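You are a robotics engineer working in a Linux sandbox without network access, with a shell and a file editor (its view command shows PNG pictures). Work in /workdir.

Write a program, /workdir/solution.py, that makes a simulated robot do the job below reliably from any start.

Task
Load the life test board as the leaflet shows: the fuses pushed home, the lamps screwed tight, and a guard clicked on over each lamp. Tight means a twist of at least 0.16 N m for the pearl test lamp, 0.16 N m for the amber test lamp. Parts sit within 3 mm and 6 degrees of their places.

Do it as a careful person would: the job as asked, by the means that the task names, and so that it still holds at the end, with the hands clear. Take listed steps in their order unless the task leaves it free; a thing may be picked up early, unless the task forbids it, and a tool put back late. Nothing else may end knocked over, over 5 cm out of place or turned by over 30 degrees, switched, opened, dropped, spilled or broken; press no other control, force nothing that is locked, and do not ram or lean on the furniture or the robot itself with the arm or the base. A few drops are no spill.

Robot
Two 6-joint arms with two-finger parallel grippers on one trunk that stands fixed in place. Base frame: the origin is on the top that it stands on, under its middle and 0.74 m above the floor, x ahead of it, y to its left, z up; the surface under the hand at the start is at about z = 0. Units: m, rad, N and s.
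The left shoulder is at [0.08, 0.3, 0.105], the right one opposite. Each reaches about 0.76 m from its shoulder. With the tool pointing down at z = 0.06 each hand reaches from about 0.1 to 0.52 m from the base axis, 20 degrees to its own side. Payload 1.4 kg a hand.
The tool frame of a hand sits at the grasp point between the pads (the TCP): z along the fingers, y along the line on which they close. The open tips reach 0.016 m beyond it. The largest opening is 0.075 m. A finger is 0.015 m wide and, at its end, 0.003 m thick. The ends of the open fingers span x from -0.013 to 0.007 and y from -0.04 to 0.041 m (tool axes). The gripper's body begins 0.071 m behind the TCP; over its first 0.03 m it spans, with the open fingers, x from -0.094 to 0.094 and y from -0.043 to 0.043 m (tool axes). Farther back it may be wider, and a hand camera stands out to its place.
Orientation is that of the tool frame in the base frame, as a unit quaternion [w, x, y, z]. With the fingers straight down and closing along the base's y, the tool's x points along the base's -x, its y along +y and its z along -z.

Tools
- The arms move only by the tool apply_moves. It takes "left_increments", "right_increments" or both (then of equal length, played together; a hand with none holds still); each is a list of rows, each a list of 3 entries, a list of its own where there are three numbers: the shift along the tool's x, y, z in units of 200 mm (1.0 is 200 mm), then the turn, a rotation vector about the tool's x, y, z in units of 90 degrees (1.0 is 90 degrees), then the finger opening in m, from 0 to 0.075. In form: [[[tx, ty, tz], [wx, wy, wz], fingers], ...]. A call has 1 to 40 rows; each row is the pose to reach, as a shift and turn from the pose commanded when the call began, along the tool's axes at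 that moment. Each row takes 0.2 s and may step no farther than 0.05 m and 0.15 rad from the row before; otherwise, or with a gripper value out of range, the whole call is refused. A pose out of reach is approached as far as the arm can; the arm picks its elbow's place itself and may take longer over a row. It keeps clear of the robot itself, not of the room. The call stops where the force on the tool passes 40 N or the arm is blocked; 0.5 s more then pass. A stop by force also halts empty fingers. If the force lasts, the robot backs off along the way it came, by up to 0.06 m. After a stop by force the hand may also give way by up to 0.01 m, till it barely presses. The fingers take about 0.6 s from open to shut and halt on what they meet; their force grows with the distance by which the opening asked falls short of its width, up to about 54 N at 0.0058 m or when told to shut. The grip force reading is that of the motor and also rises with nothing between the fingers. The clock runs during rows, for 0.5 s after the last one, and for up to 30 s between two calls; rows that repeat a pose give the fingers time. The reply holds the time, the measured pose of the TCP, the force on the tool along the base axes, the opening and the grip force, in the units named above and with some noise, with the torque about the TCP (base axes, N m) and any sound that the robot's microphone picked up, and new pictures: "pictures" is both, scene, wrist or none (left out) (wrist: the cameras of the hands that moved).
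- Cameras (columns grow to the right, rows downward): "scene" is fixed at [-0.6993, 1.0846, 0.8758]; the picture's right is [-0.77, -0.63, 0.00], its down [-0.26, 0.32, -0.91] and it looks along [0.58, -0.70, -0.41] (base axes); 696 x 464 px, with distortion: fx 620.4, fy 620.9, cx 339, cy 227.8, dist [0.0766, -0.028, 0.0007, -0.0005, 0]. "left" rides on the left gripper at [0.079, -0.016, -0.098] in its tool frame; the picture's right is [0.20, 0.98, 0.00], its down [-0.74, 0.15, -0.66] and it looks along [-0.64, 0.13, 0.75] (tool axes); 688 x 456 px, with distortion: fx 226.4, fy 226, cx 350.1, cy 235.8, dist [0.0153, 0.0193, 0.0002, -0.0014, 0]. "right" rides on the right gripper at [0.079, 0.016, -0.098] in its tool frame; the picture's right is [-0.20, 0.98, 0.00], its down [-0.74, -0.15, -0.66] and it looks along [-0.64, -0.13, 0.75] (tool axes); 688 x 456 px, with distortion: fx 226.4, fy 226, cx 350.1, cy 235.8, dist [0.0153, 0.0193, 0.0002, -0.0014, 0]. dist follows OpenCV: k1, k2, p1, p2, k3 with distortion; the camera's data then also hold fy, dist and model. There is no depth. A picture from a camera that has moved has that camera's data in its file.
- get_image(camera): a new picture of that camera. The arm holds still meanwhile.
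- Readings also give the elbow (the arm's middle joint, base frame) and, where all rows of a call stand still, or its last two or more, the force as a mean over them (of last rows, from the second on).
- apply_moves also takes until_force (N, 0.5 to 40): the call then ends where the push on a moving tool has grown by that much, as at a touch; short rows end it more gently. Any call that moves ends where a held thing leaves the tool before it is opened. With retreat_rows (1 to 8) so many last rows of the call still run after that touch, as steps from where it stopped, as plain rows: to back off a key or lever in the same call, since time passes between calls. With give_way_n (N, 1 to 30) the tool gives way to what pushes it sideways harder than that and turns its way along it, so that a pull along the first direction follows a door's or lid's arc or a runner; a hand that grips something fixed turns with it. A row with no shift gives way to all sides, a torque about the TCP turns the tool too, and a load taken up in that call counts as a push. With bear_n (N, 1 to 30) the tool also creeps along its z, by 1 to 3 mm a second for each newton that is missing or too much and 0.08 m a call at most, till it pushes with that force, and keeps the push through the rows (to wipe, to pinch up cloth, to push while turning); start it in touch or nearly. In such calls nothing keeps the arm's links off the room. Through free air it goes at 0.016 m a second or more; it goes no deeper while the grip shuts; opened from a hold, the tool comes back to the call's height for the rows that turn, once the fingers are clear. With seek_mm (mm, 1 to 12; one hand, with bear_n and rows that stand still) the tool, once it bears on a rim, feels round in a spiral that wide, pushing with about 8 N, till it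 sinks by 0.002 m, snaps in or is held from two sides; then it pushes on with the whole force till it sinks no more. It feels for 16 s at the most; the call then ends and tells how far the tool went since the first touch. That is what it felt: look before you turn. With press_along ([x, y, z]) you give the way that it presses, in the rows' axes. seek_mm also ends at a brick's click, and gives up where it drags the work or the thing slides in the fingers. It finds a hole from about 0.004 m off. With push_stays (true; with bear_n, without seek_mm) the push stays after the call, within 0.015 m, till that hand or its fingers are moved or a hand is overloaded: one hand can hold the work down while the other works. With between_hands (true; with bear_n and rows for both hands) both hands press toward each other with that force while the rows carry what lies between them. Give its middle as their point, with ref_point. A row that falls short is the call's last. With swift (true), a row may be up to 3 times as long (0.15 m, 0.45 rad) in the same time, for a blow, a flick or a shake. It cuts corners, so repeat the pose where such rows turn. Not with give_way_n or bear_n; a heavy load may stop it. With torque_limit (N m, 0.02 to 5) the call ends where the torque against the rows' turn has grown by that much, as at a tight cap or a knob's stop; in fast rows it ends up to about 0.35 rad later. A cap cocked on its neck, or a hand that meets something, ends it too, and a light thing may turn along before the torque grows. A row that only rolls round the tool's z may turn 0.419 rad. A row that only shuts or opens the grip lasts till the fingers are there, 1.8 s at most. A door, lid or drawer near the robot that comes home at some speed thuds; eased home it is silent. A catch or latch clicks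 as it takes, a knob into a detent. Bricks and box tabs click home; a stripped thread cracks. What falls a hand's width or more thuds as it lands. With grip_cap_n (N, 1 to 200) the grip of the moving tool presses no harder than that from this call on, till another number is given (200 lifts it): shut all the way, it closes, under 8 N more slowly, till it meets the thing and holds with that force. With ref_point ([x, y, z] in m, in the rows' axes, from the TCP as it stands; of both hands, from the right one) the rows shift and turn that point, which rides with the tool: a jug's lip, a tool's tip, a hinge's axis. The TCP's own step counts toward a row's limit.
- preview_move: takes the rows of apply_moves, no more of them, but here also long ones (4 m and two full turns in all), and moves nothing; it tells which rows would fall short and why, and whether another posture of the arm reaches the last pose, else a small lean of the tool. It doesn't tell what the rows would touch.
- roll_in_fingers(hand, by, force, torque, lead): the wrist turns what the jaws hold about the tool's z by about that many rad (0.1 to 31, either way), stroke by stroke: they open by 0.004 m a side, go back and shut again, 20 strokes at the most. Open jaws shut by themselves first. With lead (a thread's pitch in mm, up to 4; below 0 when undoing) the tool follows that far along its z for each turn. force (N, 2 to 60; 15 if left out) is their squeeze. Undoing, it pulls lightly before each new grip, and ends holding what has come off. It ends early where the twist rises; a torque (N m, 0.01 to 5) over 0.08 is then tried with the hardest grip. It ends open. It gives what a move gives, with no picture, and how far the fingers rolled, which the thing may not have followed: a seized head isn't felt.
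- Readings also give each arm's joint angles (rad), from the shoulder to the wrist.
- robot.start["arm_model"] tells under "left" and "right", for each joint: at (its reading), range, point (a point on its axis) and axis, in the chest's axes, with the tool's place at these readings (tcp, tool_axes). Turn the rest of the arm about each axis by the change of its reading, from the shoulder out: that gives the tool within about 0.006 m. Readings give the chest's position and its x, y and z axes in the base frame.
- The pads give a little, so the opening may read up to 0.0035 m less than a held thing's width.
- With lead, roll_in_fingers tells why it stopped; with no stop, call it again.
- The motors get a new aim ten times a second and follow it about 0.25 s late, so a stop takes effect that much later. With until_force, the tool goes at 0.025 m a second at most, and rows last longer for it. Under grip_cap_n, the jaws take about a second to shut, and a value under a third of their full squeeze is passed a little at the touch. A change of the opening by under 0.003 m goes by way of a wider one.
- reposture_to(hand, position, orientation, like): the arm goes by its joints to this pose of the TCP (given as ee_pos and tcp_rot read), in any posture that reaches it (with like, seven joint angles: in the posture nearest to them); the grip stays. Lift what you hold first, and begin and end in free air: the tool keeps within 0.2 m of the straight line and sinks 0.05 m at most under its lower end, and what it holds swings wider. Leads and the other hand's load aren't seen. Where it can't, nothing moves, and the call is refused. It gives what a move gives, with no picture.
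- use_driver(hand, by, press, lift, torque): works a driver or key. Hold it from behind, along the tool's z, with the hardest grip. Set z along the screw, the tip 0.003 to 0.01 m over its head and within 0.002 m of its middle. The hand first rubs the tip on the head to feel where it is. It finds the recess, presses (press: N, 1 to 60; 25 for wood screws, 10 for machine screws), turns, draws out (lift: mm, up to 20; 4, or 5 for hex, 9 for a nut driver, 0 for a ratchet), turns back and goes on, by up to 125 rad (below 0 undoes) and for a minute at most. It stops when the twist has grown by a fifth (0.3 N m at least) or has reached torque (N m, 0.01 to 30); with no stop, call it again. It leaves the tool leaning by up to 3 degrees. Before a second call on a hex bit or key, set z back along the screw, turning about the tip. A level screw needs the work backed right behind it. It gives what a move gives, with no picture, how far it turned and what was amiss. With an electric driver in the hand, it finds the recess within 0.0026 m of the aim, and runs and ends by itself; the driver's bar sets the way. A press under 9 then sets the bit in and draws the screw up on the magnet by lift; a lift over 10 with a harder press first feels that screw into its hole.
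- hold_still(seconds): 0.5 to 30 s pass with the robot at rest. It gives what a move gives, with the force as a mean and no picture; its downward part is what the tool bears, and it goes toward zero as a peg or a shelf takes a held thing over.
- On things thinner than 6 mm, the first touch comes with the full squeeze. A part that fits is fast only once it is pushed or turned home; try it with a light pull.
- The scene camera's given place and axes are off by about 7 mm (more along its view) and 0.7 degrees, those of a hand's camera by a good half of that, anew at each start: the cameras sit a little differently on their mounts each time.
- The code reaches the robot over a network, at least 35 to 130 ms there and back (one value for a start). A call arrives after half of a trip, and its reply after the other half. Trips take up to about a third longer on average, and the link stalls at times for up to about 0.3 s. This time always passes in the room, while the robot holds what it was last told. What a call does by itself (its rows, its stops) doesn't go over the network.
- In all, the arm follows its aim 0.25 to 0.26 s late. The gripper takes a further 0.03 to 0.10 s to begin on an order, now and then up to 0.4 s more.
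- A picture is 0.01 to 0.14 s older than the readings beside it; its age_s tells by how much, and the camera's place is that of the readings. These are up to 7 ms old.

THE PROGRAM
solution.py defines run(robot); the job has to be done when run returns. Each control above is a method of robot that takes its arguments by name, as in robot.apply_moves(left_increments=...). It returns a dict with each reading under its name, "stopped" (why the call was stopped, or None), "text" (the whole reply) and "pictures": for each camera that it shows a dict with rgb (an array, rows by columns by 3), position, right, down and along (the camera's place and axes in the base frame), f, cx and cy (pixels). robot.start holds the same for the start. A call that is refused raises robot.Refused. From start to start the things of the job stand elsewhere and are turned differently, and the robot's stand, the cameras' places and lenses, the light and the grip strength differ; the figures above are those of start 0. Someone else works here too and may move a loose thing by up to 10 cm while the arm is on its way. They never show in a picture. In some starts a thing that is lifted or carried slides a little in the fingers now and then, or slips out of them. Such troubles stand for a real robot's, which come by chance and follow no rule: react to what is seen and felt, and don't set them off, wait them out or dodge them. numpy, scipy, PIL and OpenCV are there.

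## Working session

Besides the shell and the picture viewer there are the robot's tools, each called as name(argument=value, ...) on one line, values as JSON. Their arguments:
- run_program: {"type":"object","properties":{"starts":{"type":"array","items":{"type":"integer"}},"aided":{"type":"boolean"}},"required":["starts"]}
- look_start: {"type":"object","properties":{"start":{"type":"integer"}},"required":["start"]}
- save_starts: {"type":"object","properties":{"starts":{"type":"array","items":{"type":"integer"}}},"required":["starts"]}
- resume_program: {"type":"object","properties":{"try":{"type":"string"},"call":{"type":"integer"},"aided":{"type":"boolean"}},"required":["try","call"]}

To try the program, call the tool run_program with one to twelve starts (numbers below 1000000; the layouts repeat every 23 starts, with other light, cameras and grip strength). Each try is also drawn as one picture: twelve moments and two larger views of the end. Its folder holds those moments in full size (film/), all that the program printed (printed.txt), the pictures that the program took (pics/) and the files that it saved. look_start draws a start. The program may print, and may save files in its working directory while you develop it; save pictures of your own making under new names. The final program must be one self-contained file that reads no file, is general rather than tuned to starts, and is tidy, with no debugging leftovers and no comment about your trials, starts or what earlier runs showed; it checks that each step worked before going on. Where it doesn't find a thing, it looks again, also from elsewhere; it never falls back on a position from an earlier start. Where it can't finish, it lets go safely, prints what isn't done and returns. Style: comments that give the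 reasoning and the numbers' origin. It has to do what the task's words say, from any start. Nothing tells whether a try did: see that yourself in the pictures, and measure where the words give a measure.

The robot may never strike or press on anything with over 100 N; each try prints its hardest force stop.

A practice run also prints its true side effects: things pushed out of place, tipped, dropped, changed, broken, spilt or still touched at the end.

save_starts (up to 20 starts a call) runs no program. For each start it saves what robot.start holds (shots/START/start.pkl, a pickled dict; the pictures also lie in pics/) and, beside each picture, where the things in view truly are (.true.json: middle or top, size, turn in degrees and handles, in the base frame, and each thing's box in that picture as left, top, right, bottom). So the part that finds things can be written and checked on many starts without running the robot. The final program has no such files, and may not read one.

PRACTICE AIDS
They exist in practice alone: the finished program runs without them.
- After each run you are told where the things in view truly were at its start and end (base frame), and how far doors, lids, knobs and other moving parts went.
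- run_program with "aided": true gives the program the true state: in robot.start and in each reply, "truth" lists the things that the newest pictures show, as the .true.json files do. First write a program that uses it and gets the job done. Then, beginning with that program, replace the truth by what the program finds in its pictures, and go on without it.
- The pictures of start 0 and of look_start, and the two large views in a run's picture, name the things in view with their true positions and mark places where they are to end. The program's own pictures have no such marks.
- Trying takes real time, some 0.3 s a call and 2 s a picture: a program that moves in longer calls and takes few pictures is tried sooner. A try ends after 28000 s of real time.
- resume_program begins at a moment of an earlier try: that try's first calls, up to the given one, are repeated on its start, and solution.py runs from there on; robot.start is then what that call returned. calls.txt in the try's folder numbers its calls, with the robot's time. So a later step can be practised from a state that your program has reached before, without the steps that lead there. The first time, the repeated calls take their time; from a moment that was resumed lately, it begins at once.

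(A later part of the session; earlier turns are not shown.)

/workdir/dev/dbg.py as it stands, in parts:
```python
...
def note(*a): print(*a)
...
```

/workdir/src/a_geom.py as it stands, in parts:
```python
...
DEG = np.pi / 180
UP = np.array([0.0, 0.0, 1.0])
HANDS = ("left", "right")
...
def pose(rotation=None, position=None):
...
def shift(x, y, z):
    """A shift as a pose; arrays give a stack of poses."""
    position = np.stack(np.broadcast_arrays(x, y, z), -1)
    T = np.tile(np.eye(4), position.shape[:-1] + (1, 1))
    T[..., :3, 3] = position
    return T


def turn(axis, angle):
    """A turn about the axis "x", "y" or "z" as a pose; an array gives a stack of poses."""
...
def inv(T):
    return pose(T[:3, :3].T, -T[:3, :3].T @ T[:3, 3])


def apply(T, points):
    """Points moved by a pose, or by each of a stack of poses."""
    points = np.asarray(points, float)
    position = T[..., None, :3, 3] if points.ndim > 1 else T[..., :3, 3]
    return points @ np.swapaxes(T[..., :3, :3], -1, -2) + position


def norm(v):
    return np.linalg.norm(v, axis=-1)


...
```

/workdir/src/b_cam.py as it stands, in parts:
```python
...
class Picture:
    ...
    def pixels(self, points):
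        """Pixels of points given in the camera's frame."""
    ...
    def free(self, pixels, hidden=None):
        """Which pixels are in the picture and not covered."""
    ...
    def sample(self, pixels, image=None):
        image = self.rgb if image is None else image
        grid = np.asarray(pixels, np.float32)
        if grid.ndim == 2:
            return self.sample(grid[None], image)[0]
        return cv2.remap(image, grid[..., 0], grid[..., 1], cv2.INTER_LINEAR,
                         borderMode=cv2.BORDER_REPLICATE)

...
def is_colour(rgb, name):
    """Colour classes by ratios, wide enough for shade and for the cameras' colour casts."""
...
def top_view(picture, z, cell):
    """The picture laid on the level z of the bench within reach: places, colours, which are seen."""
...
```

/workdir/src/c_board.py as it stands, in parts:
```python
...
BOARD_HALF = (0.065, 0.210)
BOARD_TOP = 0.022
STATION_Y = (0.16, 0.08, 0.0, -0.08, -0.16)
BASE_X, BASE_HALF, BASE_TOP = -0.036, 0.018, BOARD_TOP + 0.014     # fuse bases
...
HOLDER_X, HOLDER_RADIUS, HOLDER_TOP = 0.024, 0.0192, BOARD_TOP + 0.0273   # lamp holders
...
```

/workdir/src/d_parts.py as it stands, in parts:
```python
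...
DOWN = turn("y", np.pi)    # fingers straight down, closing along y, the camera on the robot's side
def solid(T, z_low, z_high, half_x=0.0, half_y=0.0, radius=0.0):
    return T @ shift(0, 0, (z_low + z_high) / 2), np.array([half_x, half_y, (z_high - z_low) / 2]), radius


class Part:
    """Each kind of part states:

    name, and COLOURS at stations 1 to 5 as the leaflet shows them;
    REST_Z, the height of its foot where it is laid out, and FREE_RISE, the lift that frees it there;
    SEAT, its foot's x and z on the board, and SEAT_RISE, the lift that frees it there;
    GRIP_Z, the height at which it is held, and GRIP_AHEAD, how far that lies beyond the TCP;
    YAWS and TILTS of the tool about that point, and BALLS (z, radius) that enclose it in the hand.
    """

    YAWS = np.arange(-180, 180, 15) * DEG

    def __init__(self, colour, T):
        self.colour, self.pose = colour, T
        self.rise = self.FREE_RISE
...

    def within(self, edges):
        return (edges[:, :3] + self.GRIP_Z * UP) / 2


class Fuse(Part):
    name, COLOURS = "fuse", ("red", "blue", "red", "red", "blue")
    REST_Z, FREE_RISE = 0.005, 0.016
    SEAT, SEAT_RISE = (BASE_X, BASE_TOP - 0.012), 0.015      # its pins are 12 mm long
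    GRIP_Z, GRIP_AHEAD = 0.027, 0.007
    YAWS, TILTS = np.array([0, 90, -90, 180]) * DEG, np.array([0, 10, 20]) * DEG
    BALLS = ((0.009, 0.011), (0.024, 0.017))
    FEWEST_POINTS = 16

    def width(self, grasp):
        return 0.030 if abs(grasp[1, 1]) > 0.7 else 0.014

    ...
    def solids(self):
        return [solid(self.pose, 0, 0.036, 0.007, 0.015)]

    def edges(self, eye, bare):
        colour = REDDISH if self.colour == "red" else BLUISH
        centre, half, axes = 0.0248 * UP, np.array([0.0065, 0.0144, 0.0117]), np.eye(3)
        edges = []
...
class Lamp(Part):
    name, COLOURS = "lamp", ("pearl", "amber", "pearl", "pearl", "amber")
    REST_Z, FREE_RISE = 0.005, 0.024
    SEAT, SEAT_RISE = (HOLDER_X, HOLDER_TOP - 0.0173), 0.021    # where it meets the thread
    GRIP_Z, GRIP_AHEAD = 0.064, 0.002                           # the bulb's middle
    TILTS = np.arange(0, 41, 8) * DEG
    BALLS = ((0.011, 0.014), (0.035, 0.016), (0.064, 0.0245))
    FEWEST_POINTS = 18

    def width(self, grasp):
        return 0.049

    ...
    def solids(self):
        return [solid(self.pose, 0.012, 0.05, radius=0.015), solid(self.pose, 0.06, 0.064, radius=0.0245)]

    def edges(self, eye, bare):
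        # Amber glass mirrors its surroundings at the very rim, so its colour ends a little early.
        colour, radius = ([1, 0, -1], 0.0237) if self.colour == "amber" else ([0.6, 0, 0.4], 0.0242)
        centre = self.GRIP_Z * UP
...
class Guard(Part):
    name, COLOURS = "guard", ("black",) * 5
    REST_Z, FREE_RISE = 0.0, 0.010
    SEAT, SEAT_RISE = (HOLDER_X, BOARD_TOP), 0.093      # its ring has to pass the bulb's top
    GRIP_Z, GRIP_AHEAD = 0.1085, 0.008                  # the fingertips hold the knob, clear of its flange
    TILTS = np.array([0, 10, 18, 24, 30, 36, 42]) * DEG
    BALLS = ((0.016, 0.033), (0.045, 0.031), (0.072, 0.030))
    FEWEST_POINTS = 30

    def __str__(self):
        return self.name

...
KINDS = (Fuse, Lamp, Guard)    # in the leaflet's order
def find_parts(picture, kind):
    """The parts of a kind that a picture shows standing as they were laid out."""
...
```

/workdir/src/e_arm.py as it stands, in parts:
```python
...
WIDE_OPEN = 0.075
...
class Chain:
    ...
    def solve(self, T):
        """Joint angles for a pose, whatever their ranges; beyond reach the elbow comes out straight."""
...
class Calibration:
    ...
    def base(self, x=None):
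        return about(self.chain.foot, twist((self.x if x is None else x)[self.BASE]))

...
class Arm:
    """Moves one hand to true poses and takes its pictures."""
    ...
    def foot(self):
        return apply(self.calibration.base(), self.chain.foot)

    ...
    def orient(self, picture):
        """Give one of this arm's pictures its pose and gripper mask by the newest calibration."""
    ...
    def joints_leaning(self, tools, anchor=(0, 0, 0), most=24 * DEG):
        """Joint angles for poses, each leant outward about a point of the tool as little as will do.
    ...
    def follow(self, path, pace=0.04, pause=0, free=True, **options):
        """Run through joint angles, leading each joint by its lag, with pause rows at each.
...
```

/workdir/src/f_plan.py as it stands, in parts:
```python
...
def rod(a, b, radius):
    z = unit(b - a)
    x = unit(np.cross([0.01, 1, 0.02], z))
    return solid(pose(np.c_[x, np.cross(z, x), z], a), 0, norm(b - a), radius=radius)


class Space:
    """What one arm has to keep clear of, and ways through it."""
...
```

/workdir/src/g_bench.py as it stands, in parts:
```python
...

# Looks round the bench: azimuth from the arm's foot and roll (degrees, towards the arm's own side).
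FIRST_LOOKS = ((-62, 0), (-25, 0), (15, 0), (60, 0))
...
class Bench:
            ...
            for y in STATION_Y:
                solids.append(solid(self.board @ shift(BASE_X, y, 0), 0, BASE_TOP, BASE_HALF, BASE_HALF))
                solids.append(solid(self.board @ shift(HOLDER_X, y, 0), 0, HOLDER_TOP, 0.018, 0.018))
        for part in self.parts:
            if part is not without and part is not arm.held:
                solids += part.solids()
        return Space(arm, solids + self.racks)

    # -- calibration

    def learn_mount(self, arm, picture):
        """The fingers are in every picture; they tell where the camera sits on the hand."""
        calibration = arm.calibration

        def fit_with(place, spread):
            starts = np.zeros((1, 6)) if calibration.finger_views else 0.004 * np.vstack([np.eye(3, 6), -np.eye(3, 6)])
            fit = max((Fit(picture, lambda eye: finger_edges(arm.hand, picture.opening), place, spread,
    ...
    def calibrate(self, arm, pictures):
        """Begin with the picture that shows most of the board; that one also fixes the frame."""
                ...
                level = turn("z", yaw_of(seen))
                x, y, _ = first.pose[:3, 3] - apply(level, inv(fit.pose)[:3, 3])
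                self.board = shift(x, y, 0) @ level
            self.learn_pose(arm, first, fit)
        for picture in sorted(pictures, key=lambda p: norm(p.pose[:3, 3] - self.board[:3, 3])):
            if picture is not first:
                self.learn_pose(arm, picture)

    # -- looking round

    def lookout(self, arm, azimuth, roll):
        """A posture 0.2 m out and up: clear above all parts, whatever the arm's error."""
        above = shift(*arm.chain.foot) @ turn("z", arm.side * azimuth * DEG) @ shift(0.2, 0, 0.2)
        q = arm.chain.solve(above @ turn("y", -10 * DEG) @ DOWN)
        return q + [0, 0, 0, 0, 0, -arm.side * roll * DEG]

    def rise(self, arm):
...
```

View /workdir/tmp/lay.png

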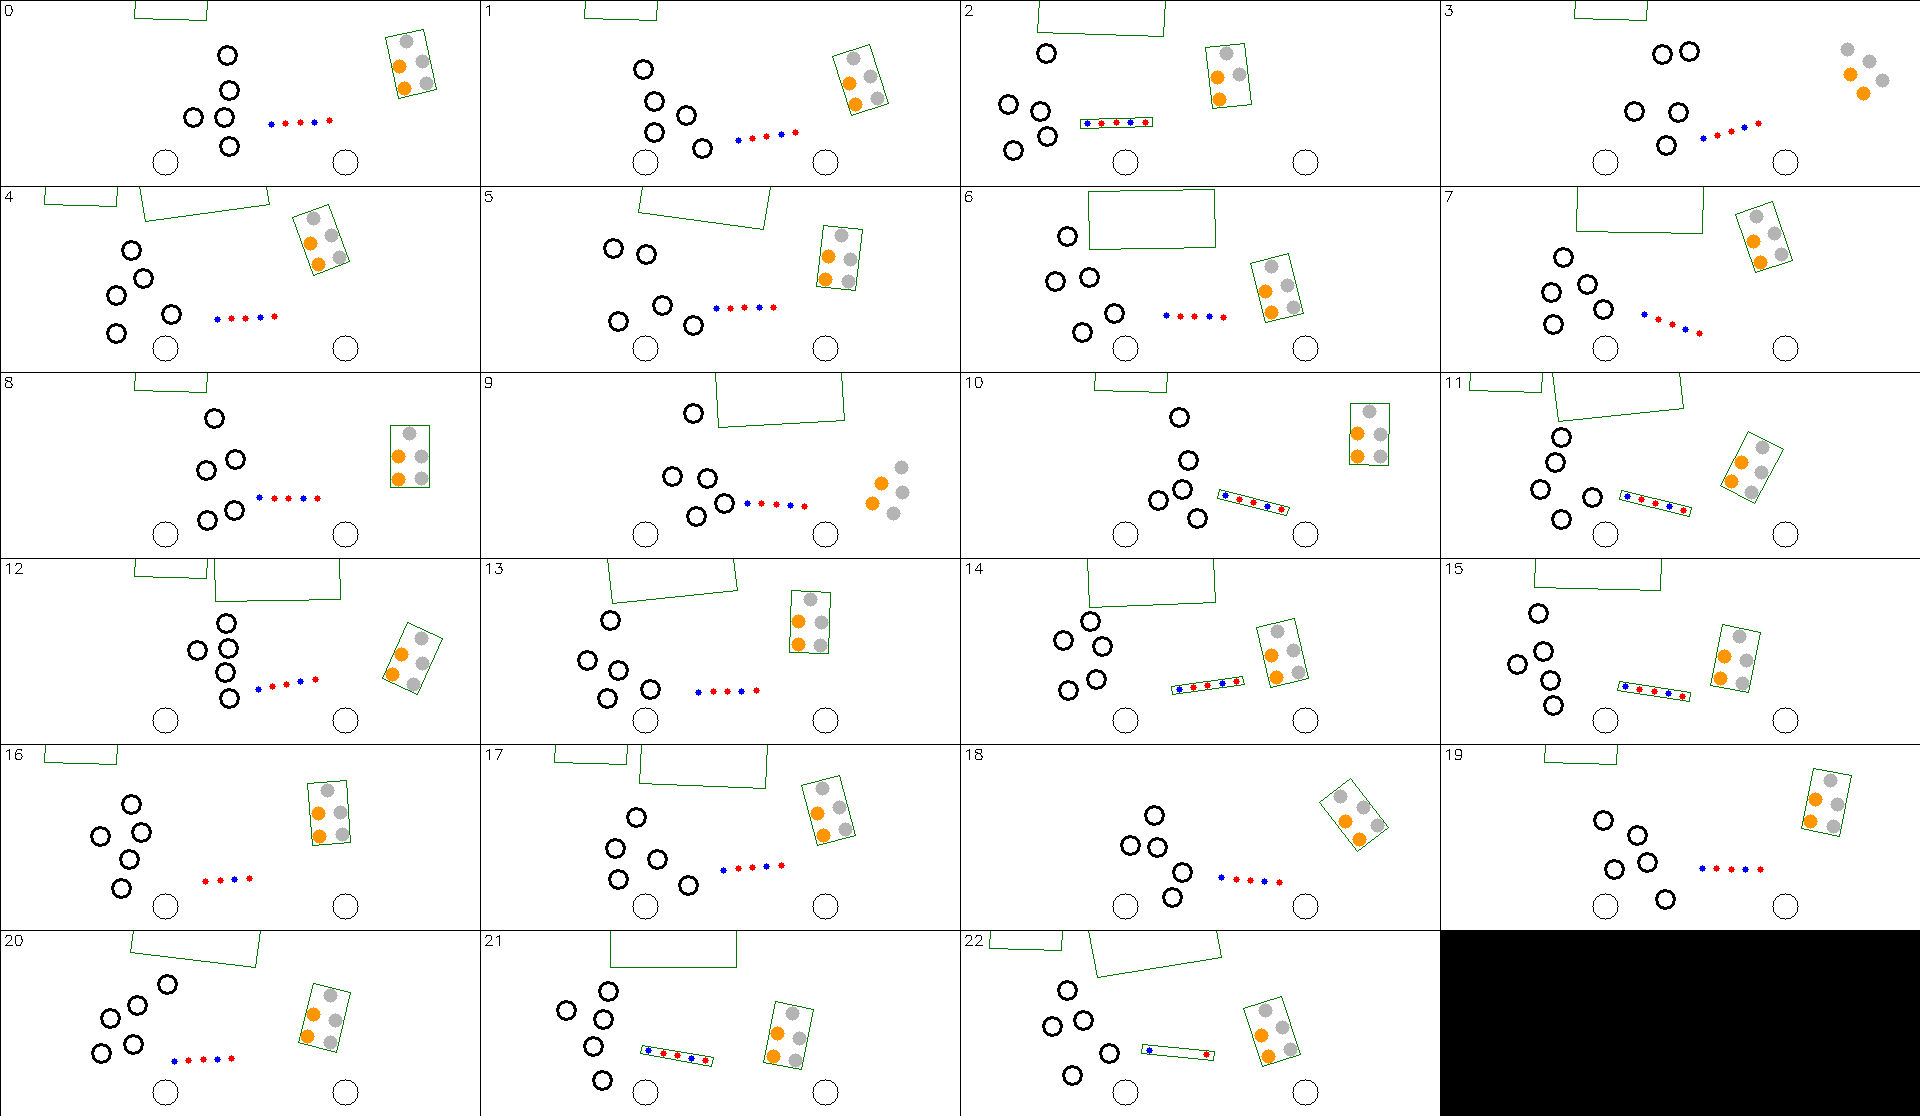

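```bash
cd /workdir && cat dev/x_common.py dev/x2.py; cat runs/010_start4/trace.txt | tail -60 | cut -c1-220
```

```text
def fmt(T): return '%s %s'%((T[:3,3]*1e3).round(1),(rotvec(T)/DEG).round(1))
def toolpose(p,yaw=0,tilt=0,az=None): return pose(lean((yaw if az is None else az)*DEG,tilt*DEG)@rot_z(yaw*DEG)@DOWN,p)
class X:
    def __init__(s,robot,Y):
        s.robot=robot; s.readings=dict(robot.start); s.arms={h:Arm(robot,h,s.readings) for h in HANDS}; s.B=shift(.3,Y,0); s.first={h:True for h in HANDS}
        s.truth=robot.start.get('truth')
    def look(s,arm,tag=''):
        p=arm.picture(); c=arm.calibration
        if arm.opening>0.07 :
            def ff(place,spread):
                fs=[Fit(p,lambda e:finger_edges(arm.hand,arm.opening),place,spread,(12,8,5,3,2) if s.first[arm.hand] else (3,2),hidden=p.hidden*0,start=np.r_[d,0,0,0]) for d in (np.vstack([np.zeros(3),np.eye(3)*.004,-np.eye(3)*.004]) if s.first[arm.hand] else [np.zeros(3)])]
                f=max(fs,key=lambda f:f.score); return f if f.share>.6 else None
            c.learn(lambda x:inv(c.mount(x)),ff); arm.mask_gripper(p); p.pose=arm.tool@c.mount()
        def fb(place,spread):
            st=None
            if s.first[arm.hand]:
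                f=find_board(p)
                if f is None: return None
                st=difference(f.pose,place(np.zeros(6)))
            f=Fit(p,board_edges,place,spread,(8,5,3,2),start=st); return f if f.share>.6 and f.count>30 else None
        T0=arm.tool
        f=c.learn(lambda x:inv(c.tool(arm.q,arm.heading,x)@c.mount(x))@s.B,fb)
        if f: s.first[arm.hand]=False
        p.pose=arm.tool@c.mount(); d=difference(arm.tool,T0)
        note('look',tag,f and (f.count,round(f.share,2)),d[:3]*1e3,d[3:]/DEG)
        keep('look',dict(tag=tag,hand=arm.hand,pose=p.pose,tool=arm.tool,opening=arm.opening,truth=_LOG[-1][2].get('truth')))
        return p
    def go(s,arm,T,settle=False,**kw):
        arm.move(T,**kw); d=difference(arm.tool,T); note('go',T[:3,3]*1e3,'err',d[:3]*1e3,d[3:]/DEG,'F',arm.force)
        if settle:
            for i in range(3):
                e=arm.settle(T,tries=1); d=difference(arm.tool,T); note('   settle',d[:3]*1e3,d[3:]/DEG,(arm.aim-arm.q)*1e3)
                if e<0.0007: break
    def state(s,arm,tag,name=None):
        T=arm.tool; t=''
        if name:
            tr=[t for t in (_LOG[-1][2].get('truth') or []) if name in t['name'] and 'hold' not in t['name']]
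            if tr: t=min(tr,key=lambda t:np.linalg.norm(np.array(t['centre'])[:2]-T[:2,3])); t=(t['centre'],t['yaw'],t['tilt'])
        note(tag,fmt(T@pose(DOWN)),'F',arm.force,s.readings[arm.hand+'_torque'],'grip',arm.opening,s.readings[arm.hand+'_gripper_force'],t)
    def sync(s,a,dz=0.0):
        T=shift(0,0,dz)@a.chain.forward(a.q); q=a.chain.solve(T,a.q); x,y,z,w=Rotation.from_matrix(T[:3,:3]).as_quat()
        try:
            a.call('reposture_to',hand=a.hand,position=T[:3,3].tolist(),orientation=[w,x,y,z],like=np.insert(q,2,0).tolist()); a.aim=q
        except s.robot.Refused as e: note('refused',e)
        note('sync',(a.aim-a.q)*1e3,a.force,a.opening)
def run(robot):
    x=X(robot,0.1); a=x.arms['right']; b=x.arms['left']
    for arm in (a,b):
        p=arm.tool[:3,3]; x.go(arm,toolpose([p[0],p[1],.19],0,14,arm.azimuth(p)/DEG))
    x.go(b,toolpose([.25,.2,.19],-10,10,-30)); x.look(b)
    x.go(b,toolpose([.25,.36,.19],10,10,20)); x.look(b,'guard')
    x.go(a,toolpose([.22,-.1,.18],30,10,50)); x.look(a)
    l=[.408,-.184]; yw=18; tl=28
    x.go(a,toolpose([l[0]-.04,l[1]-.012,.14],yw,tl)); x.look(a,'lamp')
    x.go(a,toolpose(l+[.0685],yw,tl),True,pace=.015,fingers=.065); x.look(a,'lamp')
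    a.grip(0,grip_cap_n=30); x.state(a,'gripped','lamp')
    x.go(a,toolpose(l+[.16],yw,tl),pace=0.015); x.look(a,'held lamp'); x.state(a,'lifted','lamp')
    t=[.324,.1]; yw=56
    x.go(a,toolpose(t+[.15],yw,tl)); x.look(a,'held lamp')
    x.go(a,toolpose(t+[.12],yw,tl),True); x.look(a,'held lamp'); x.state(a,'over','lamp')
    x.go(a,toolpose(t+[.094],yw,tl),pace=.008); x.state(a,'in','lamp'); x.look(a,'held lamp')
    a.grip(.07); x.state(a,'released','lamp')
    x.go(a,toolpose([.30,.065,.17],yw,tl)); x.look(a,'resting lamp'); x.state(a,'left','lamp')
    x.go(a,toolpose([.25,-.25,.19],10,12))
    yw=-37
    x.go(b,toolpose([.31,.11,.16],yw,8)); x.look(b,'resting lamp')
    x.go(b,toolpose(t+[.135],yw)); x.look(b,'resting lamp')
    z=.0955
    x.go(b,toolpose(t+[z],yw),True); x.look(b,'resting lamp')
    for k in range(7):
        x.go(b,toolpose(t+[z],yw),fingers=.07) if k else None
        x.go(b,toolpose(t+[z],yw+88),fingers=.07)
        b.grip(0,grip_cap_n=20); x.state(b,'gripped','lamp')
        z-=.0018
        path=b.line_to(toolpose(t+[z-.002],yw-88))
        r=b.follow(path,torque_limit=0.15); x.state(b,'turned','lamp')
        if r['stopped']: break
        b.grip(.07)
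    x.sync(b); x.state(b,'synced','lamp')
    b.grip(0,grip_cap_n=200)
    for k in range(8):
        b.send([b.chain.solve(b.chain.forward(b.aim)@pose(rot_z(.03)),b.aim)]*3); x.state(b,'twist %d'%k,'lamp')
    x.sync(b); b.grip(.075); x.state(b,'open','lamp')
    x.go(b,shift(0,0,.04)@b.tool); x.go(b,toolpose([.31,.11,.17],yw,8)); x.look(b,'tight lamp')
    g=[.293,.372]; yw=17; tl=30
    x.go(b,toolpose([.25,.36,.19],yw,tl)); x.look(b,'guard')
    x.go(b,toolpose([g[0]-.017,g[1]-.005,.108+.03],yw,tl),True,fingers=.05); x.look(b,'guard')
    x.go(b,toolpose([g[0]-.004,g[1]-.001,.108+.007],yw,tl),True,pace=.01); x.look(b,'guard')
    b.grip(0); x.state(b,'gripped','guard'); x.look(b,'guard')
    x.go(b,toolpose(g+[.26],yw,tl),pace=.02); x.state(b,'lifted','guard'); x.look(b,'held guard')
    yw=-37; t=[.324-.0033,.1+.0025]
    x.go(b,toolpose(t+[.26],yw,tl)); x.look(b,'held guard')
    x.go(b,toolpose(t+[.228],yw,tl),True); x.look(b,'held guard'); x.state(b,'over','guard')
    for z in (.21,.195,.18,.165,.15,.143,.138):
        x.go(b,toolpose(t+[z],yw,tl),pace=.008); x.state(b,'down','guard')
        if z in (.195,.15): x.look(b,'held guard')
    for k in range(8):
        b.send([b.chain.solve(shift(0,0,-.005)@b.chain.forward(b.aim),b.aim)]*1); x.state(b,'push %d'%k,'guard')
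    x.sync(b); x.state(b,'synced','guard'); b.grip(.05)
    x.go(b,shift(0,0,.04)@b.tool); x.look(b,'done'); x.state(b,'done','guard')
[81 181s] twist 4 [325.3  98.3  79.9] [  -0.1    0.3 -133.2] F [ 0.1 -1.6  1.5] [0.01, 0.06, 0.01] grip 0.0459 51.8 ([0.325, 0.1, 0.066], 168.0, 0)
[82 182s] twist 5 [325.2  98.3  80. ] [  -0.1    0.3 -134.9] F [ 1.  -1.2  3.3] [0.05, 0.06, 0.02] grip 0.0459 52.3 ([0.325, 0.1, 0.066], 167.0, 0)
[83 183s] twist 6 [325.   98.7  80. ] [  -0.     0.1 -136.9] F [ 1.1 -1.5  2.6] [0.01, 0.01, 0.0] grip 0.0459 52.2 ([0.325, 0.1, 0.066], 165.0, 0)
[84 184s] twist 7 [325.3  98.4  79.9] [  -0.2    0.3 -138.5] F [0.5 0.5 2.4] [0.02, 0.05, 0.03] grip 0.0459 51.7 ([0.325, 0.1, 0.066], 163.0, 0)
[85 185s] sync [ 0.3  -0.97  0.72 -1.54 -0.74  2.81] [-0.4 -0.8  0.7] 0.0459
[86 186s] open [325.4  98.6  79.8] [  -0.2    0.4 -138.5] F [ 0.3  0.3 -1. ] [0.03, -0.02, 0.02] grip 0.0749 0.1 ([0.325, 0.1, 0.066], 163.0, 0)
[87 188s] go [325.36  98.62 119.8 ] err [-0.04  1.13 -3.49] [ 0.3   0.34 -0.05] F [-0.6  0.6 -1.2]
[88 192s] go [310. 110. 170.] err [-0.05  0.06 -2.35] [ 0.42  0.3  -0.2 ] F [-0.4 -0.6 -0.9]
[89 192s] look tight lamp (354, 0.9) [-1.49 -0.46 -0.4 ] [-0.09  0.2  -0.16]
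[90 196s] go [250. 360. 190.] err [-0.51 -2.15  0.8 ] [ 0.09  0.03 -0.34] F [ 1.1 -0.3  1.5]
[91 196s] look guard (66, 1.0) [ 2.56 -1.19 -1.53] [-0.77 -0.12  0.03]
[92 197s] go [276. 367. 138.] err [-1.31 -0.3  -1.54] [-0.27  0.9  -0.06] F [-0.4 -0.3  2.1]
[93 199s]    settle [0.87 0.85 0.05] [0.21 0.17 0.02] [ -8.35 -12.67  12.16  -9.36   2.87 -11.2 ]
[94 200s]    settle [0.46 0.48 1.4 ] [ 0.02 -0.64  0.64] [-1.29 -4.91 11.41 -3.43  6.5   9.76]
[95 201s]    settle [-0.16 -0.    0.18] [-0.18 -0.45  0.88] [-2.21 -4.34 12.23 -3.41  4.68  2.51]
[96 201s] look guard (51, 0.94) [ 0.25 -0.67 -0.04] [-0.21 -0.19  0.02]
[97 203s] go [289. 371. 115.] err [0.62 0.13 0.41] [ 0.07  0.14 -0.25] F [-0.4  0.   0.6]
[97 203s]    settle [0.62 0.13 0.41] [ 0.07  0.14 -0.25] [  8.56  12.12  15.76 -10.4    3.07 -11.57]
[98 203s] look guard (50, 0.94) [-0.11  0.24  0.59] [ 0.02 -0.14  0.01]
[99 204s] gripped [290.3 371.6 116. ] [  4.6 -30.   16.3] F [-0.3  0.3  4.7] [-0.11, 0.08, 0.02] grip 0.0164 52.1 ([0.293, 0.372, 0.057], -68.0, 0)
[100 204s] look guard (48, 0.91) [ 0.03 -0.01  0.01] [ 0.02 -0.01  0.01]
[101 207s] go [293. 372. 260.] err [ 1.91 -0.08 -2.33] [-0.27 -0.68  0.5 ] F [-0.5  0.9 -2.9]
[101 207s] lifted [294.9 371.9 257.7] [  4.2 -30.4  17.2] F [-0.5  0.9 -2.9] [0.04, -0.01, -0.03] grip 0.0164 51.8 ([0.297, 0.371, 0.199], -67.0, 1)
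[102 207s] look held guard None [0. 0. 0.] [0. 0. 0.]
[103 211s] go [320.7 102.5 260. ] err [-1.02  1.77  0.12] [0.4  0.26 0.23] F [-1.   1.7 -2.4]
[104 211s] look held guard (132, 0.82) [-0.58  0.56 -0.24] [ 0.06  0.04 -0.06]
[105 212s] go [320.7 102.5 228. ] err [-1.57  3.42 -0.78] [0.73 0.45 0.2 ] F [ 1.8 -0.8  1.4]
[106 214s]    settle [-0.03 -0.34  0.42] [ 0.02 -0.04  0.44] [  6.25 -11.97  12.78 -16.21 -15.66   5.85]
[107 214s] look held guard (155, 0.82) [-0.29  0.41  0.13] [ 0.02 -0.02 -0.05]
[107 214s] over [320.4 102.6 228.5] [ -9.5 -29.  -35.8] F [0.  0.4 0.1] [0.06, -0.01, -0.04] grip 0.0164 52.0 ([0.322, 0.101, 0.17], -121.0, 0)
[108 215s] go [320.7 102.5 210. ] err [ 0.65  0.76 -0.22] [0.34 0.06 0.06] F [ 0.9 -2.1  0.8]
[108 215s] down [321.3 103.3 209.8] [ -9.4 -28.8 -36.2] F [ 0.9 -2.1  0.8] [0.03, -0.01, 0.03] grip 0.0164 52.0 ([0.323, 0.101, 0.151], -122.0, 1)
[109 217s] go [320.7 102.5 195. ] err [-0.23  0.18 -0.6 ] [0.01 0.05 0.27] F [ 1.2 -2.   0.8]
[109 217s] down [320.5 102.7 194.4] [ -9.6 -28.9 -35.9] F [ 1.2 -2.   0.8] [0.03, 0.04, -0.02] grip 0.0164 52.3 ([0.322, 0.101, 0.136], -122.0, 0)
[110 217s] look held guard (199, 0.82) [-0.25  0.2  -0.11] [ 0.05 -0.   -0.02]
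[111 218s] go [320.7 102.5 180. ] err [ 0.9   0.59 -0.75] [0.34 0.17 0.03] F [ 2.5 -1.6  1.1]
[111 218s] down [321.6 103.1 179.3] [ -9.4 -28.7 -36.2] F [ 2.5 -1.6  1.1] [0.0, 0.02, 0.04] grip 0.0164 52.0 ([0.323, 0.101, 0.121], -122.0, 1)
[112 220s] go [320.7 102.5 165. ] err [ 0.06 -0.22 -1.12] [0.05 0.27 0.27] F [ 2.7 -0.6  1.5]
[112 220s] down [320.8 102.3 163.9] [ -9.7 -28.7 -35.9] F [ 2.7 -0.6  1.5] [0.03, 0.0, 0.0] grip 0.0164 51.5 ([0.322, 0.101, 0.105], -121.0, 1)
[113 221s] go [320.7 102.5 150. ] err [ 1.12  0.85 -1.2 ] [0.21 0.2  0.05] F [ 1.6 -1.3  0.5]
[113 221s] down [321.8 103.3 148.8] [ -9.5 -28.7 -36.1] F [ 1.6 -1.3  0.5] [0.04, 0.01, 0.05] grip 0.0164 51.9 ([0.323, 0.102, 0.09], -122.0, 1)
[114 221s] look held guard (250, 0.83) [-0.37 -0.48 -0.03] [-0.06  0.01  0.01]
[115 222s] go [320.7 102.5 143. ] err [0.73 0.02 0.53] [0.16 0.07 0.03] F [ 1.5 -1.2  0.9]
[115 222s] down [321.4 102.5 143.5] [ -9.5 -28.8 -36.1] F [ 1.5 -1.2  0.9] [0.05, 0.02, -0.04] grip 0.0164 51.9 ([0.323, 0.102, 0.085], -122.0, 0)
[116 223s] go [320.7 102.5 138. ] err [ 1.6  -1.25  0.84] [-0.27  0.12  0.45] F [ 2.1 -2.   1.8]
[116 223s] down [322.3 101.3 138.8] [ -9.9 -28.9 -35.6] F [ 2.1 -2.   1.8] [0.04, 0.01, -0.02] grip 0.0164 51.8 ([0.324, 0.1, 0.08], -121.0, 0)
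[117 224s]    <apply_moves> {'heard': 'snap'}
[117 224s] push 0 [322.  101.9 137.3] [-10.  -29.5 -35.6] F [ 1.7 -1.8  3.5] [0.37, 0.07, -0.02] grip 0.0164 52.0 ([0.324, 0.1, 0.079], -121.0, 0)
[118 225s] push 1 [321.8 101.9 137. ] [-10.2 -30.1 -35.6] F [-0.2 -0.8  6.3] [0.44, 0.16, -0.04] grip 0.0164 52.4 ([0.324, 0.1, 0.079], -121.0, 0)
[119 226s] push 2 [321.7 101.9 136.7] [-10.5 -30.7 -35.5] F [-0.6  0.4  8.3] [0.42, 0.22, -0.01] grip 0.0164 52.3 ([0.324, 0.1, 0.079], -121.0, 0)
[120 227s] push 3 [321.8 102.1 136.7] [-10.6 -31.3 -35.5] F [-1.8  0.3  9.6] [0.36, 0.21, -0.06] grip 0.0164 52.4 ([0.324, 0.1, 0.079], -121.0, 0)
[121 228s] push 4 [321.9 102.2 136.4] [-10.8 -31.8 -35.4] F [-3.2  1.8 13.2] [0.49, 0.21, -0.04] grip 0.0164 53.0 ([0.324, 0.1, 0.079], -121.0, 0)
[122 228s] push 5 [321.9 102.2 136. ] [-11.  -32.3 -35.4] F [-4.4  2.  15.1] [0.45, 0.18, 0.03] grip 0.0164 51.8 ([0.324, 0.1, 0.079], -121.0, 0)
[123 229s] push 6 [321.9 101.9 135.5] [-11.3 -32.8 -35.5] F [-6.2  2.4 16.9] [0.5, 0.12, 0.01] grip 0.0164 52.3 ([0.324, 0.1, 0.079], -121.0, 0)
[124 230s] push 7 [321.8 102.2 135. ] [-11.4 -33.4 -35.3] F [-6.2  4.3 19.5] [0.38, 0.31, -0.02] grip 0.0163 52.0 ([0.324, 0.1, 0.079], -121.0, 0)
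[125 231s] sync [ 0.17  2.92  3.28 -1.97 -0.92  1.34] [-1.5  1.1  3.1] 0.0164
[125 231s] synced [322.1 102.2 136.9] [-11.4 -33.7 -35.4] F [-1.5  1.1  3.1] [0.03, -0.15, -0.03] grip 0.0164 52.3 ([0.324, 0.1, 0.079], -121.0, 0)
[127 234s] go [322.34 101.91 177.13] err [ 0.92 -0.63 -1.74] [-0.14 -0.32 -0.36] F [-2.1  0.1 -2.1]
[128 234s] look done (173, 0.79) [-0.28  0.18 -0.15] [ 0.06  0.02 -0.04]
[128 234s] done [323.  101.5 175.2] [-11.6 -34.  -35.8] F [-2.1  0.1 -2.1] [-0.04, -0.07, 0.01] grip 0.0504 0.1 ([0.324, 0.1, 0.079], -121.0, 0)
```

```bash
cd /workdir && python3 - <<'E'
s=open('src/g_bench.py').read()
a=s.index('# Looks round the bench'); b=s.index('    # -- calibration')
s=s[:a]+'''# Looks round the bench: azimuth from the arm's foot, distance, and roll (degrees, towards the arm's
# own side). The first five cover all that is within reach, around the gripper's blind sector.
FIRST_LOOKS = ((50, 0.17, -100), (30, 0.2, 25), (20, 0.17, 0), (-50, 0.17, 25), (-60, 0.26, 25))
MORE_LOOKS = ((60, 0.17, 50), (50, 0.17, -50), (0, 0.26, 0), (-60, 0.26, -75), (-60, 0.17, 100))
PARKING = (75, 0.2, 0)


class Bench:
    """Finds board and parts, and keeps both arms calibrated against the board."""

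    def __init__(self, robot):
        readings = dict(robot.start)
        self.arms = [Arm(robot, hand, readings) for hand in HANDS]
        self.board = None
        self.parts = []
        self.homes = {}       # the middle of each kind's parts as they were laid out
        self.racks = []       # solids of the fuse strip and the lamp block
        self.bare_mat = []    # places with room for a guard

    def seat(self, kind, station):
        return self.board @ shift(kind.SEAT[0], STATION_Y[station], kind.SEAT[1])

    def part_at(self, kind, station):
        return next((part for part in self.parts if isinstance(part, kind) and part.station == station), None)

    def stations_with(self, kind):
        return {part.station for part in self.parts if isinstance(part, kind)} - {None}

    def loose(self, kind):
        """The parts that are neither on the board nor in a hand."""
        held = [arm.held for arm in self.arms]
        return [part for part in self.parts if isinstance(part, kind) and part.station is None and part not in held]

    def is_complete(self, kind):
        return sum(isinstance(part, kind) for part in self.parts) == len(kind.COLOURS)

    def space(self, arm, without=None):
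        """The room of one arm while the other is parked."""
        # The arms' own feet, and the camera pole with its foot between them.
        solids = [solid(shift(*each.foot), 0, 0.105, radius=0.045) for each in self.arms]
        pole = (self.arms[0].foot + self.arms[1].foot) / 2 - [arm.chain.foot[0], 0, 0]
        solids += [solid(shift(*pole), 0, 0.03, radius=0.055), solid(shift(*pole), 0, 0.6, radius=0.035)]
        other = self.arms[arm is self.arms[0]]
        corners = apply(other.calibration.base(), other.chain.corners(self.lookout(other, *PARKING)))
        solids += [rod(a, b, 0.07) for a, b in zip(corners, corners[1:])]
        if self.board is not None:
            solids.append(solid(self.board, 0, BOARD_TOP, *BOARD_HALF))
            for y in STATION_Y:
                solids.append(solid(self.board @ shift(BASE_X, y, 0), 0, BASE_TOP, BASE_HALF, BASE_HALF))
                solids.append(solid(self.board @ shift(HOLDER_X, y, 0), 0, HOLDER_TOP, 0.018, 0.018))
        for part in self.parts:
            if part is not without and part is not arm.held:
                solids += part.solids()
        return Space(arm, solids + self.racks)

'''+s[b:]
a=s.index('    # -- looking round')
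s=s[:a]+'''    # -- the loose parts

    def is_on_board(self, point):
        return (np.abs(apply(inv(self.board), point)[:2]) < BOARD_HALF).all()

    def take_stock(self, pictures, kind):
        """Bring the loose parts of a kind up to date: someone may have moved them."""
        seen = [part for picture in pictures for part in find_parts(picture, kind)
                if not self.is_on_board(part.grip_point)]
        if seen and kind not in self.homes:
            places, evidence = np.array([part.grip_point for part in seen]), np.array([part.evidence for part in seen])
            together = max((evidence * (norm(places - place) < kind.RANGE) for place in places), key=sum)
            self.homes[kind] = together @ places / together.sum()
        known, confirmed = self.loose(kind), []
        for sight in sorted(seen, key=lambda part: -part.quality):
            if norm(sight.grip_point - self.homes[kind]) > kind.RANGE:
                continue
            part = next((part for part in known + confirmed if part.colour == sight.colour
                         and norm(part.grip_point - sight.grip_point) < 0.025), sight)
            if part not in confirmed:
                confirmed.append(part)
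                if sight.quality > 0.3 * part.quality:
                    part.pose, part.quality = sight.pose, sight.quality
            if part is not sight:
                part.evidence += sight.evidence
        unseen = [part for part in known if part not in confirmed
                  and not any(part.is_gone(picture) for picture in pictures)]
        self.parts = [part for part in self.parts if part not in known]
        # There are no more parts than the board takes; the best attested ones count.
        for part in sorted(confirmed + unseen, key=lambda part: -min(part.evidence, 1 if part in confirmed else 0.4)):
            if sum(other.colour == part.colour for other in self.parts) < kind.COLOURS.count(part.colour):
                self.parts.append(part)
                if part not in known:
                    self.racks += part.rack()
        for part in self.parts:  #D
            if isinstance(part, kind) and part in confirmed and part not in known: note("   NEW", part, part.pose[:2, 3] * 1e3, round(part.evidence, 2))  #D
        for part in known:  #D
            if part not in self.parts: note("   GONE", part, part.pose[:2, 3] * 1e3, round(part.evidence, 2), part in unseen)  #D

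    def map_mat(self, pictures, cell=0.005):
        """The mat is bare where some picture shows it, for 0.05 m all round."""
        bare = 0
        for picture in pictures:
            places, rgb, seen = top_view(picture, 0, cell)
            bare = bare | (seen & is_colour(rgb, "green") & (norm(places - picture.pose[:3, 3]) < 0.55))
        bare = cv2.morphologyEx(bare.astype(np.uint8), cv2.MORPH_CLOSE, np.ones((3, 3), np.uint8))   # guards' rings
        room = cv2.distanceTransform(bare, cv2.DIST_L2, 5) * cell
        self.bare_mat = places[::6, ::6][room[::6, ::6] > 0.05]

    # -- looking round

    def lookout(self, arm, azimuth, distance, roll):
        """A posture 0.2 m up: clear above all parts, whatever the arm's error."""
        above = shift(*arm.chain.foot) @ turn("z", arm.side * azimuth * DEG) @ shift(distance, 0, 0.2)
        q = arm.chain.solve(above @ turn("y", -12 * DEG) @ DOWN)
        return q + [0, 0, 0, 0, 0, -arm.side * roll * DEG]

    def rise(self, arm):
        """Straight up from wherever the hand is, to the height of the lookouts."""
        tool = arm.tool
        if tool[2, 3] < 0.18:
            heights = np.linspace(0, 0.2 - tool[2, 3], 4)[1:]
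            arm.follow(arm.joints_leaning(shift(0, 0, heights) @ tool, most=45 * DEG))

    def park(self, arm):
        parking = self.lookout(arm, *PARKING)
        if np.abs(arm.q - parking).max() > 0.1:
            self.rise(arm)
            arm.follow([parking])

    def look_round(self, arm, looks):
        self.park(self.arms[arm is self.arms[0]])
        self.rise(arm)
        pictures = []
        for look in looks:
            arm.follow([self.lookout(arm, *look)], fingers=WIDE_OPEN)
            pictures.append(arm.picture())
        self.calibrate(arm, pictures)
        for picture in pictures:
            arm.orient(picture)
        return pictures

    def survey(self):
        """Look round with both hands, and from other places too if something is missing."""
        pictures = []
        for looks in (FIRST_LOOKS, MORE_LOOKS):
            for arm in self.arms:
                pictures += self.look_round(arm, looks)
            if all(arm.calibration.board_views for arm in self.arms) or (looks is MORE_LOOKS and self.board is not None):
                self.map_mat(pictures)
                for kind in KINDS:
                    self.take_stock(pictures, kind)
                if all(self.is_complete(kind) for kind in KINDS):
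                    return


'''
open('src/g_bench.py','w').write(s)

s=open('src/d_parts.py').read()
s=s.replace('''    REST_Z, the height of its foot where it is laid out, and FREE_RISE, the lift that frees it there;
''','''    REST_Z, the height of its foot where it is laid out, and FREE_RISE, the lift that frees it there;
    RANGE, how far it may stand from the middle of its fellows, even after being moved by 0.1 m;
''')
s=s.replace('''    def within(self, edges):
        return (edges[:, :3] + self.GRIP_Z * UP) / 2
''','''    def is_gone(self, picture):
        """Whether a picture shows the part's place well, and next to none of its colour there."""
        local = inv(picture.pose) @ self.pose
        points = apply(local, self.within(self.edges(inv(local)[:3, 3], False)))
        within = picture.pixels(points)
        if norm(local[:3, 3]) > 0.35 or points[:, 2].min() < 0.02 or picture.free(within).mean() < 0.5:
            return False
        return is_colour(picture.sample(within[picture.free(within)]), self.colour).mean() < 0.1

    def within(self, edges):
        """Points well inside the outline."""
        return (edges[:, :3] + self.GRIP_Z * UP) / 2

    def rack(self):
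        """Solids for the piece of its rack around the part."""
        return []
''')
s=s.replace('''    REST_Z, FREE_RISE = 0.005, 0.016
''','''    REST_Z, FREE_RISE, RANGE = 0.005, 0.020, 0.22
''').replace('''    REST_Z, FREE_RISE = 0.005, 0.024
''','''    REST_Z, FREE_RISE, RANGE = 0.005, 0.026, 0.25
''').replace('''    REST_Z, FREE_RISE = 0.0, 0.010
''','''    REST_Z, FREE_RISE, RANGE = 0.0, 0.010, 0.40
''')
s=s.replace('''        return [solid(self.pose, 0, 0.036, 0.007, 0.015)]
''','''        return [solid(self.pose, 0, 0.036, 0.007, 0.015)]

    def rack(self):
        return [solid(self.pose, 0, 0.012, 0.015, 0.024)]
''').replace('''solid(self.pose, 0.06, 0.064, radius=0.0245)]
''','''solid(self.pose, 0.06, 0.064, radius=0.0245)]

    def rack(self):
        return [solid(self.pose, 0, 0.018, 0.05, 0.05)]
''')
open('src/d_parts.py','w').write(s)
E
grep -n "BALLS" src/d_parts.py
```

```text
20:    YAWS and TILTS of the tool about that point, and BALLS (z, radius) that enclose it in the hand.
87:    BALLS = ((0.009, 0.011), (0.024, 0.017))
130:    BALLS = ((0.011, 0.014), (0.035, 0.016), (0.064, 0.0245))
177:    BALLS = ((0.016, 0.033), (0.045, 0.031), (0.072, 0.030))
```

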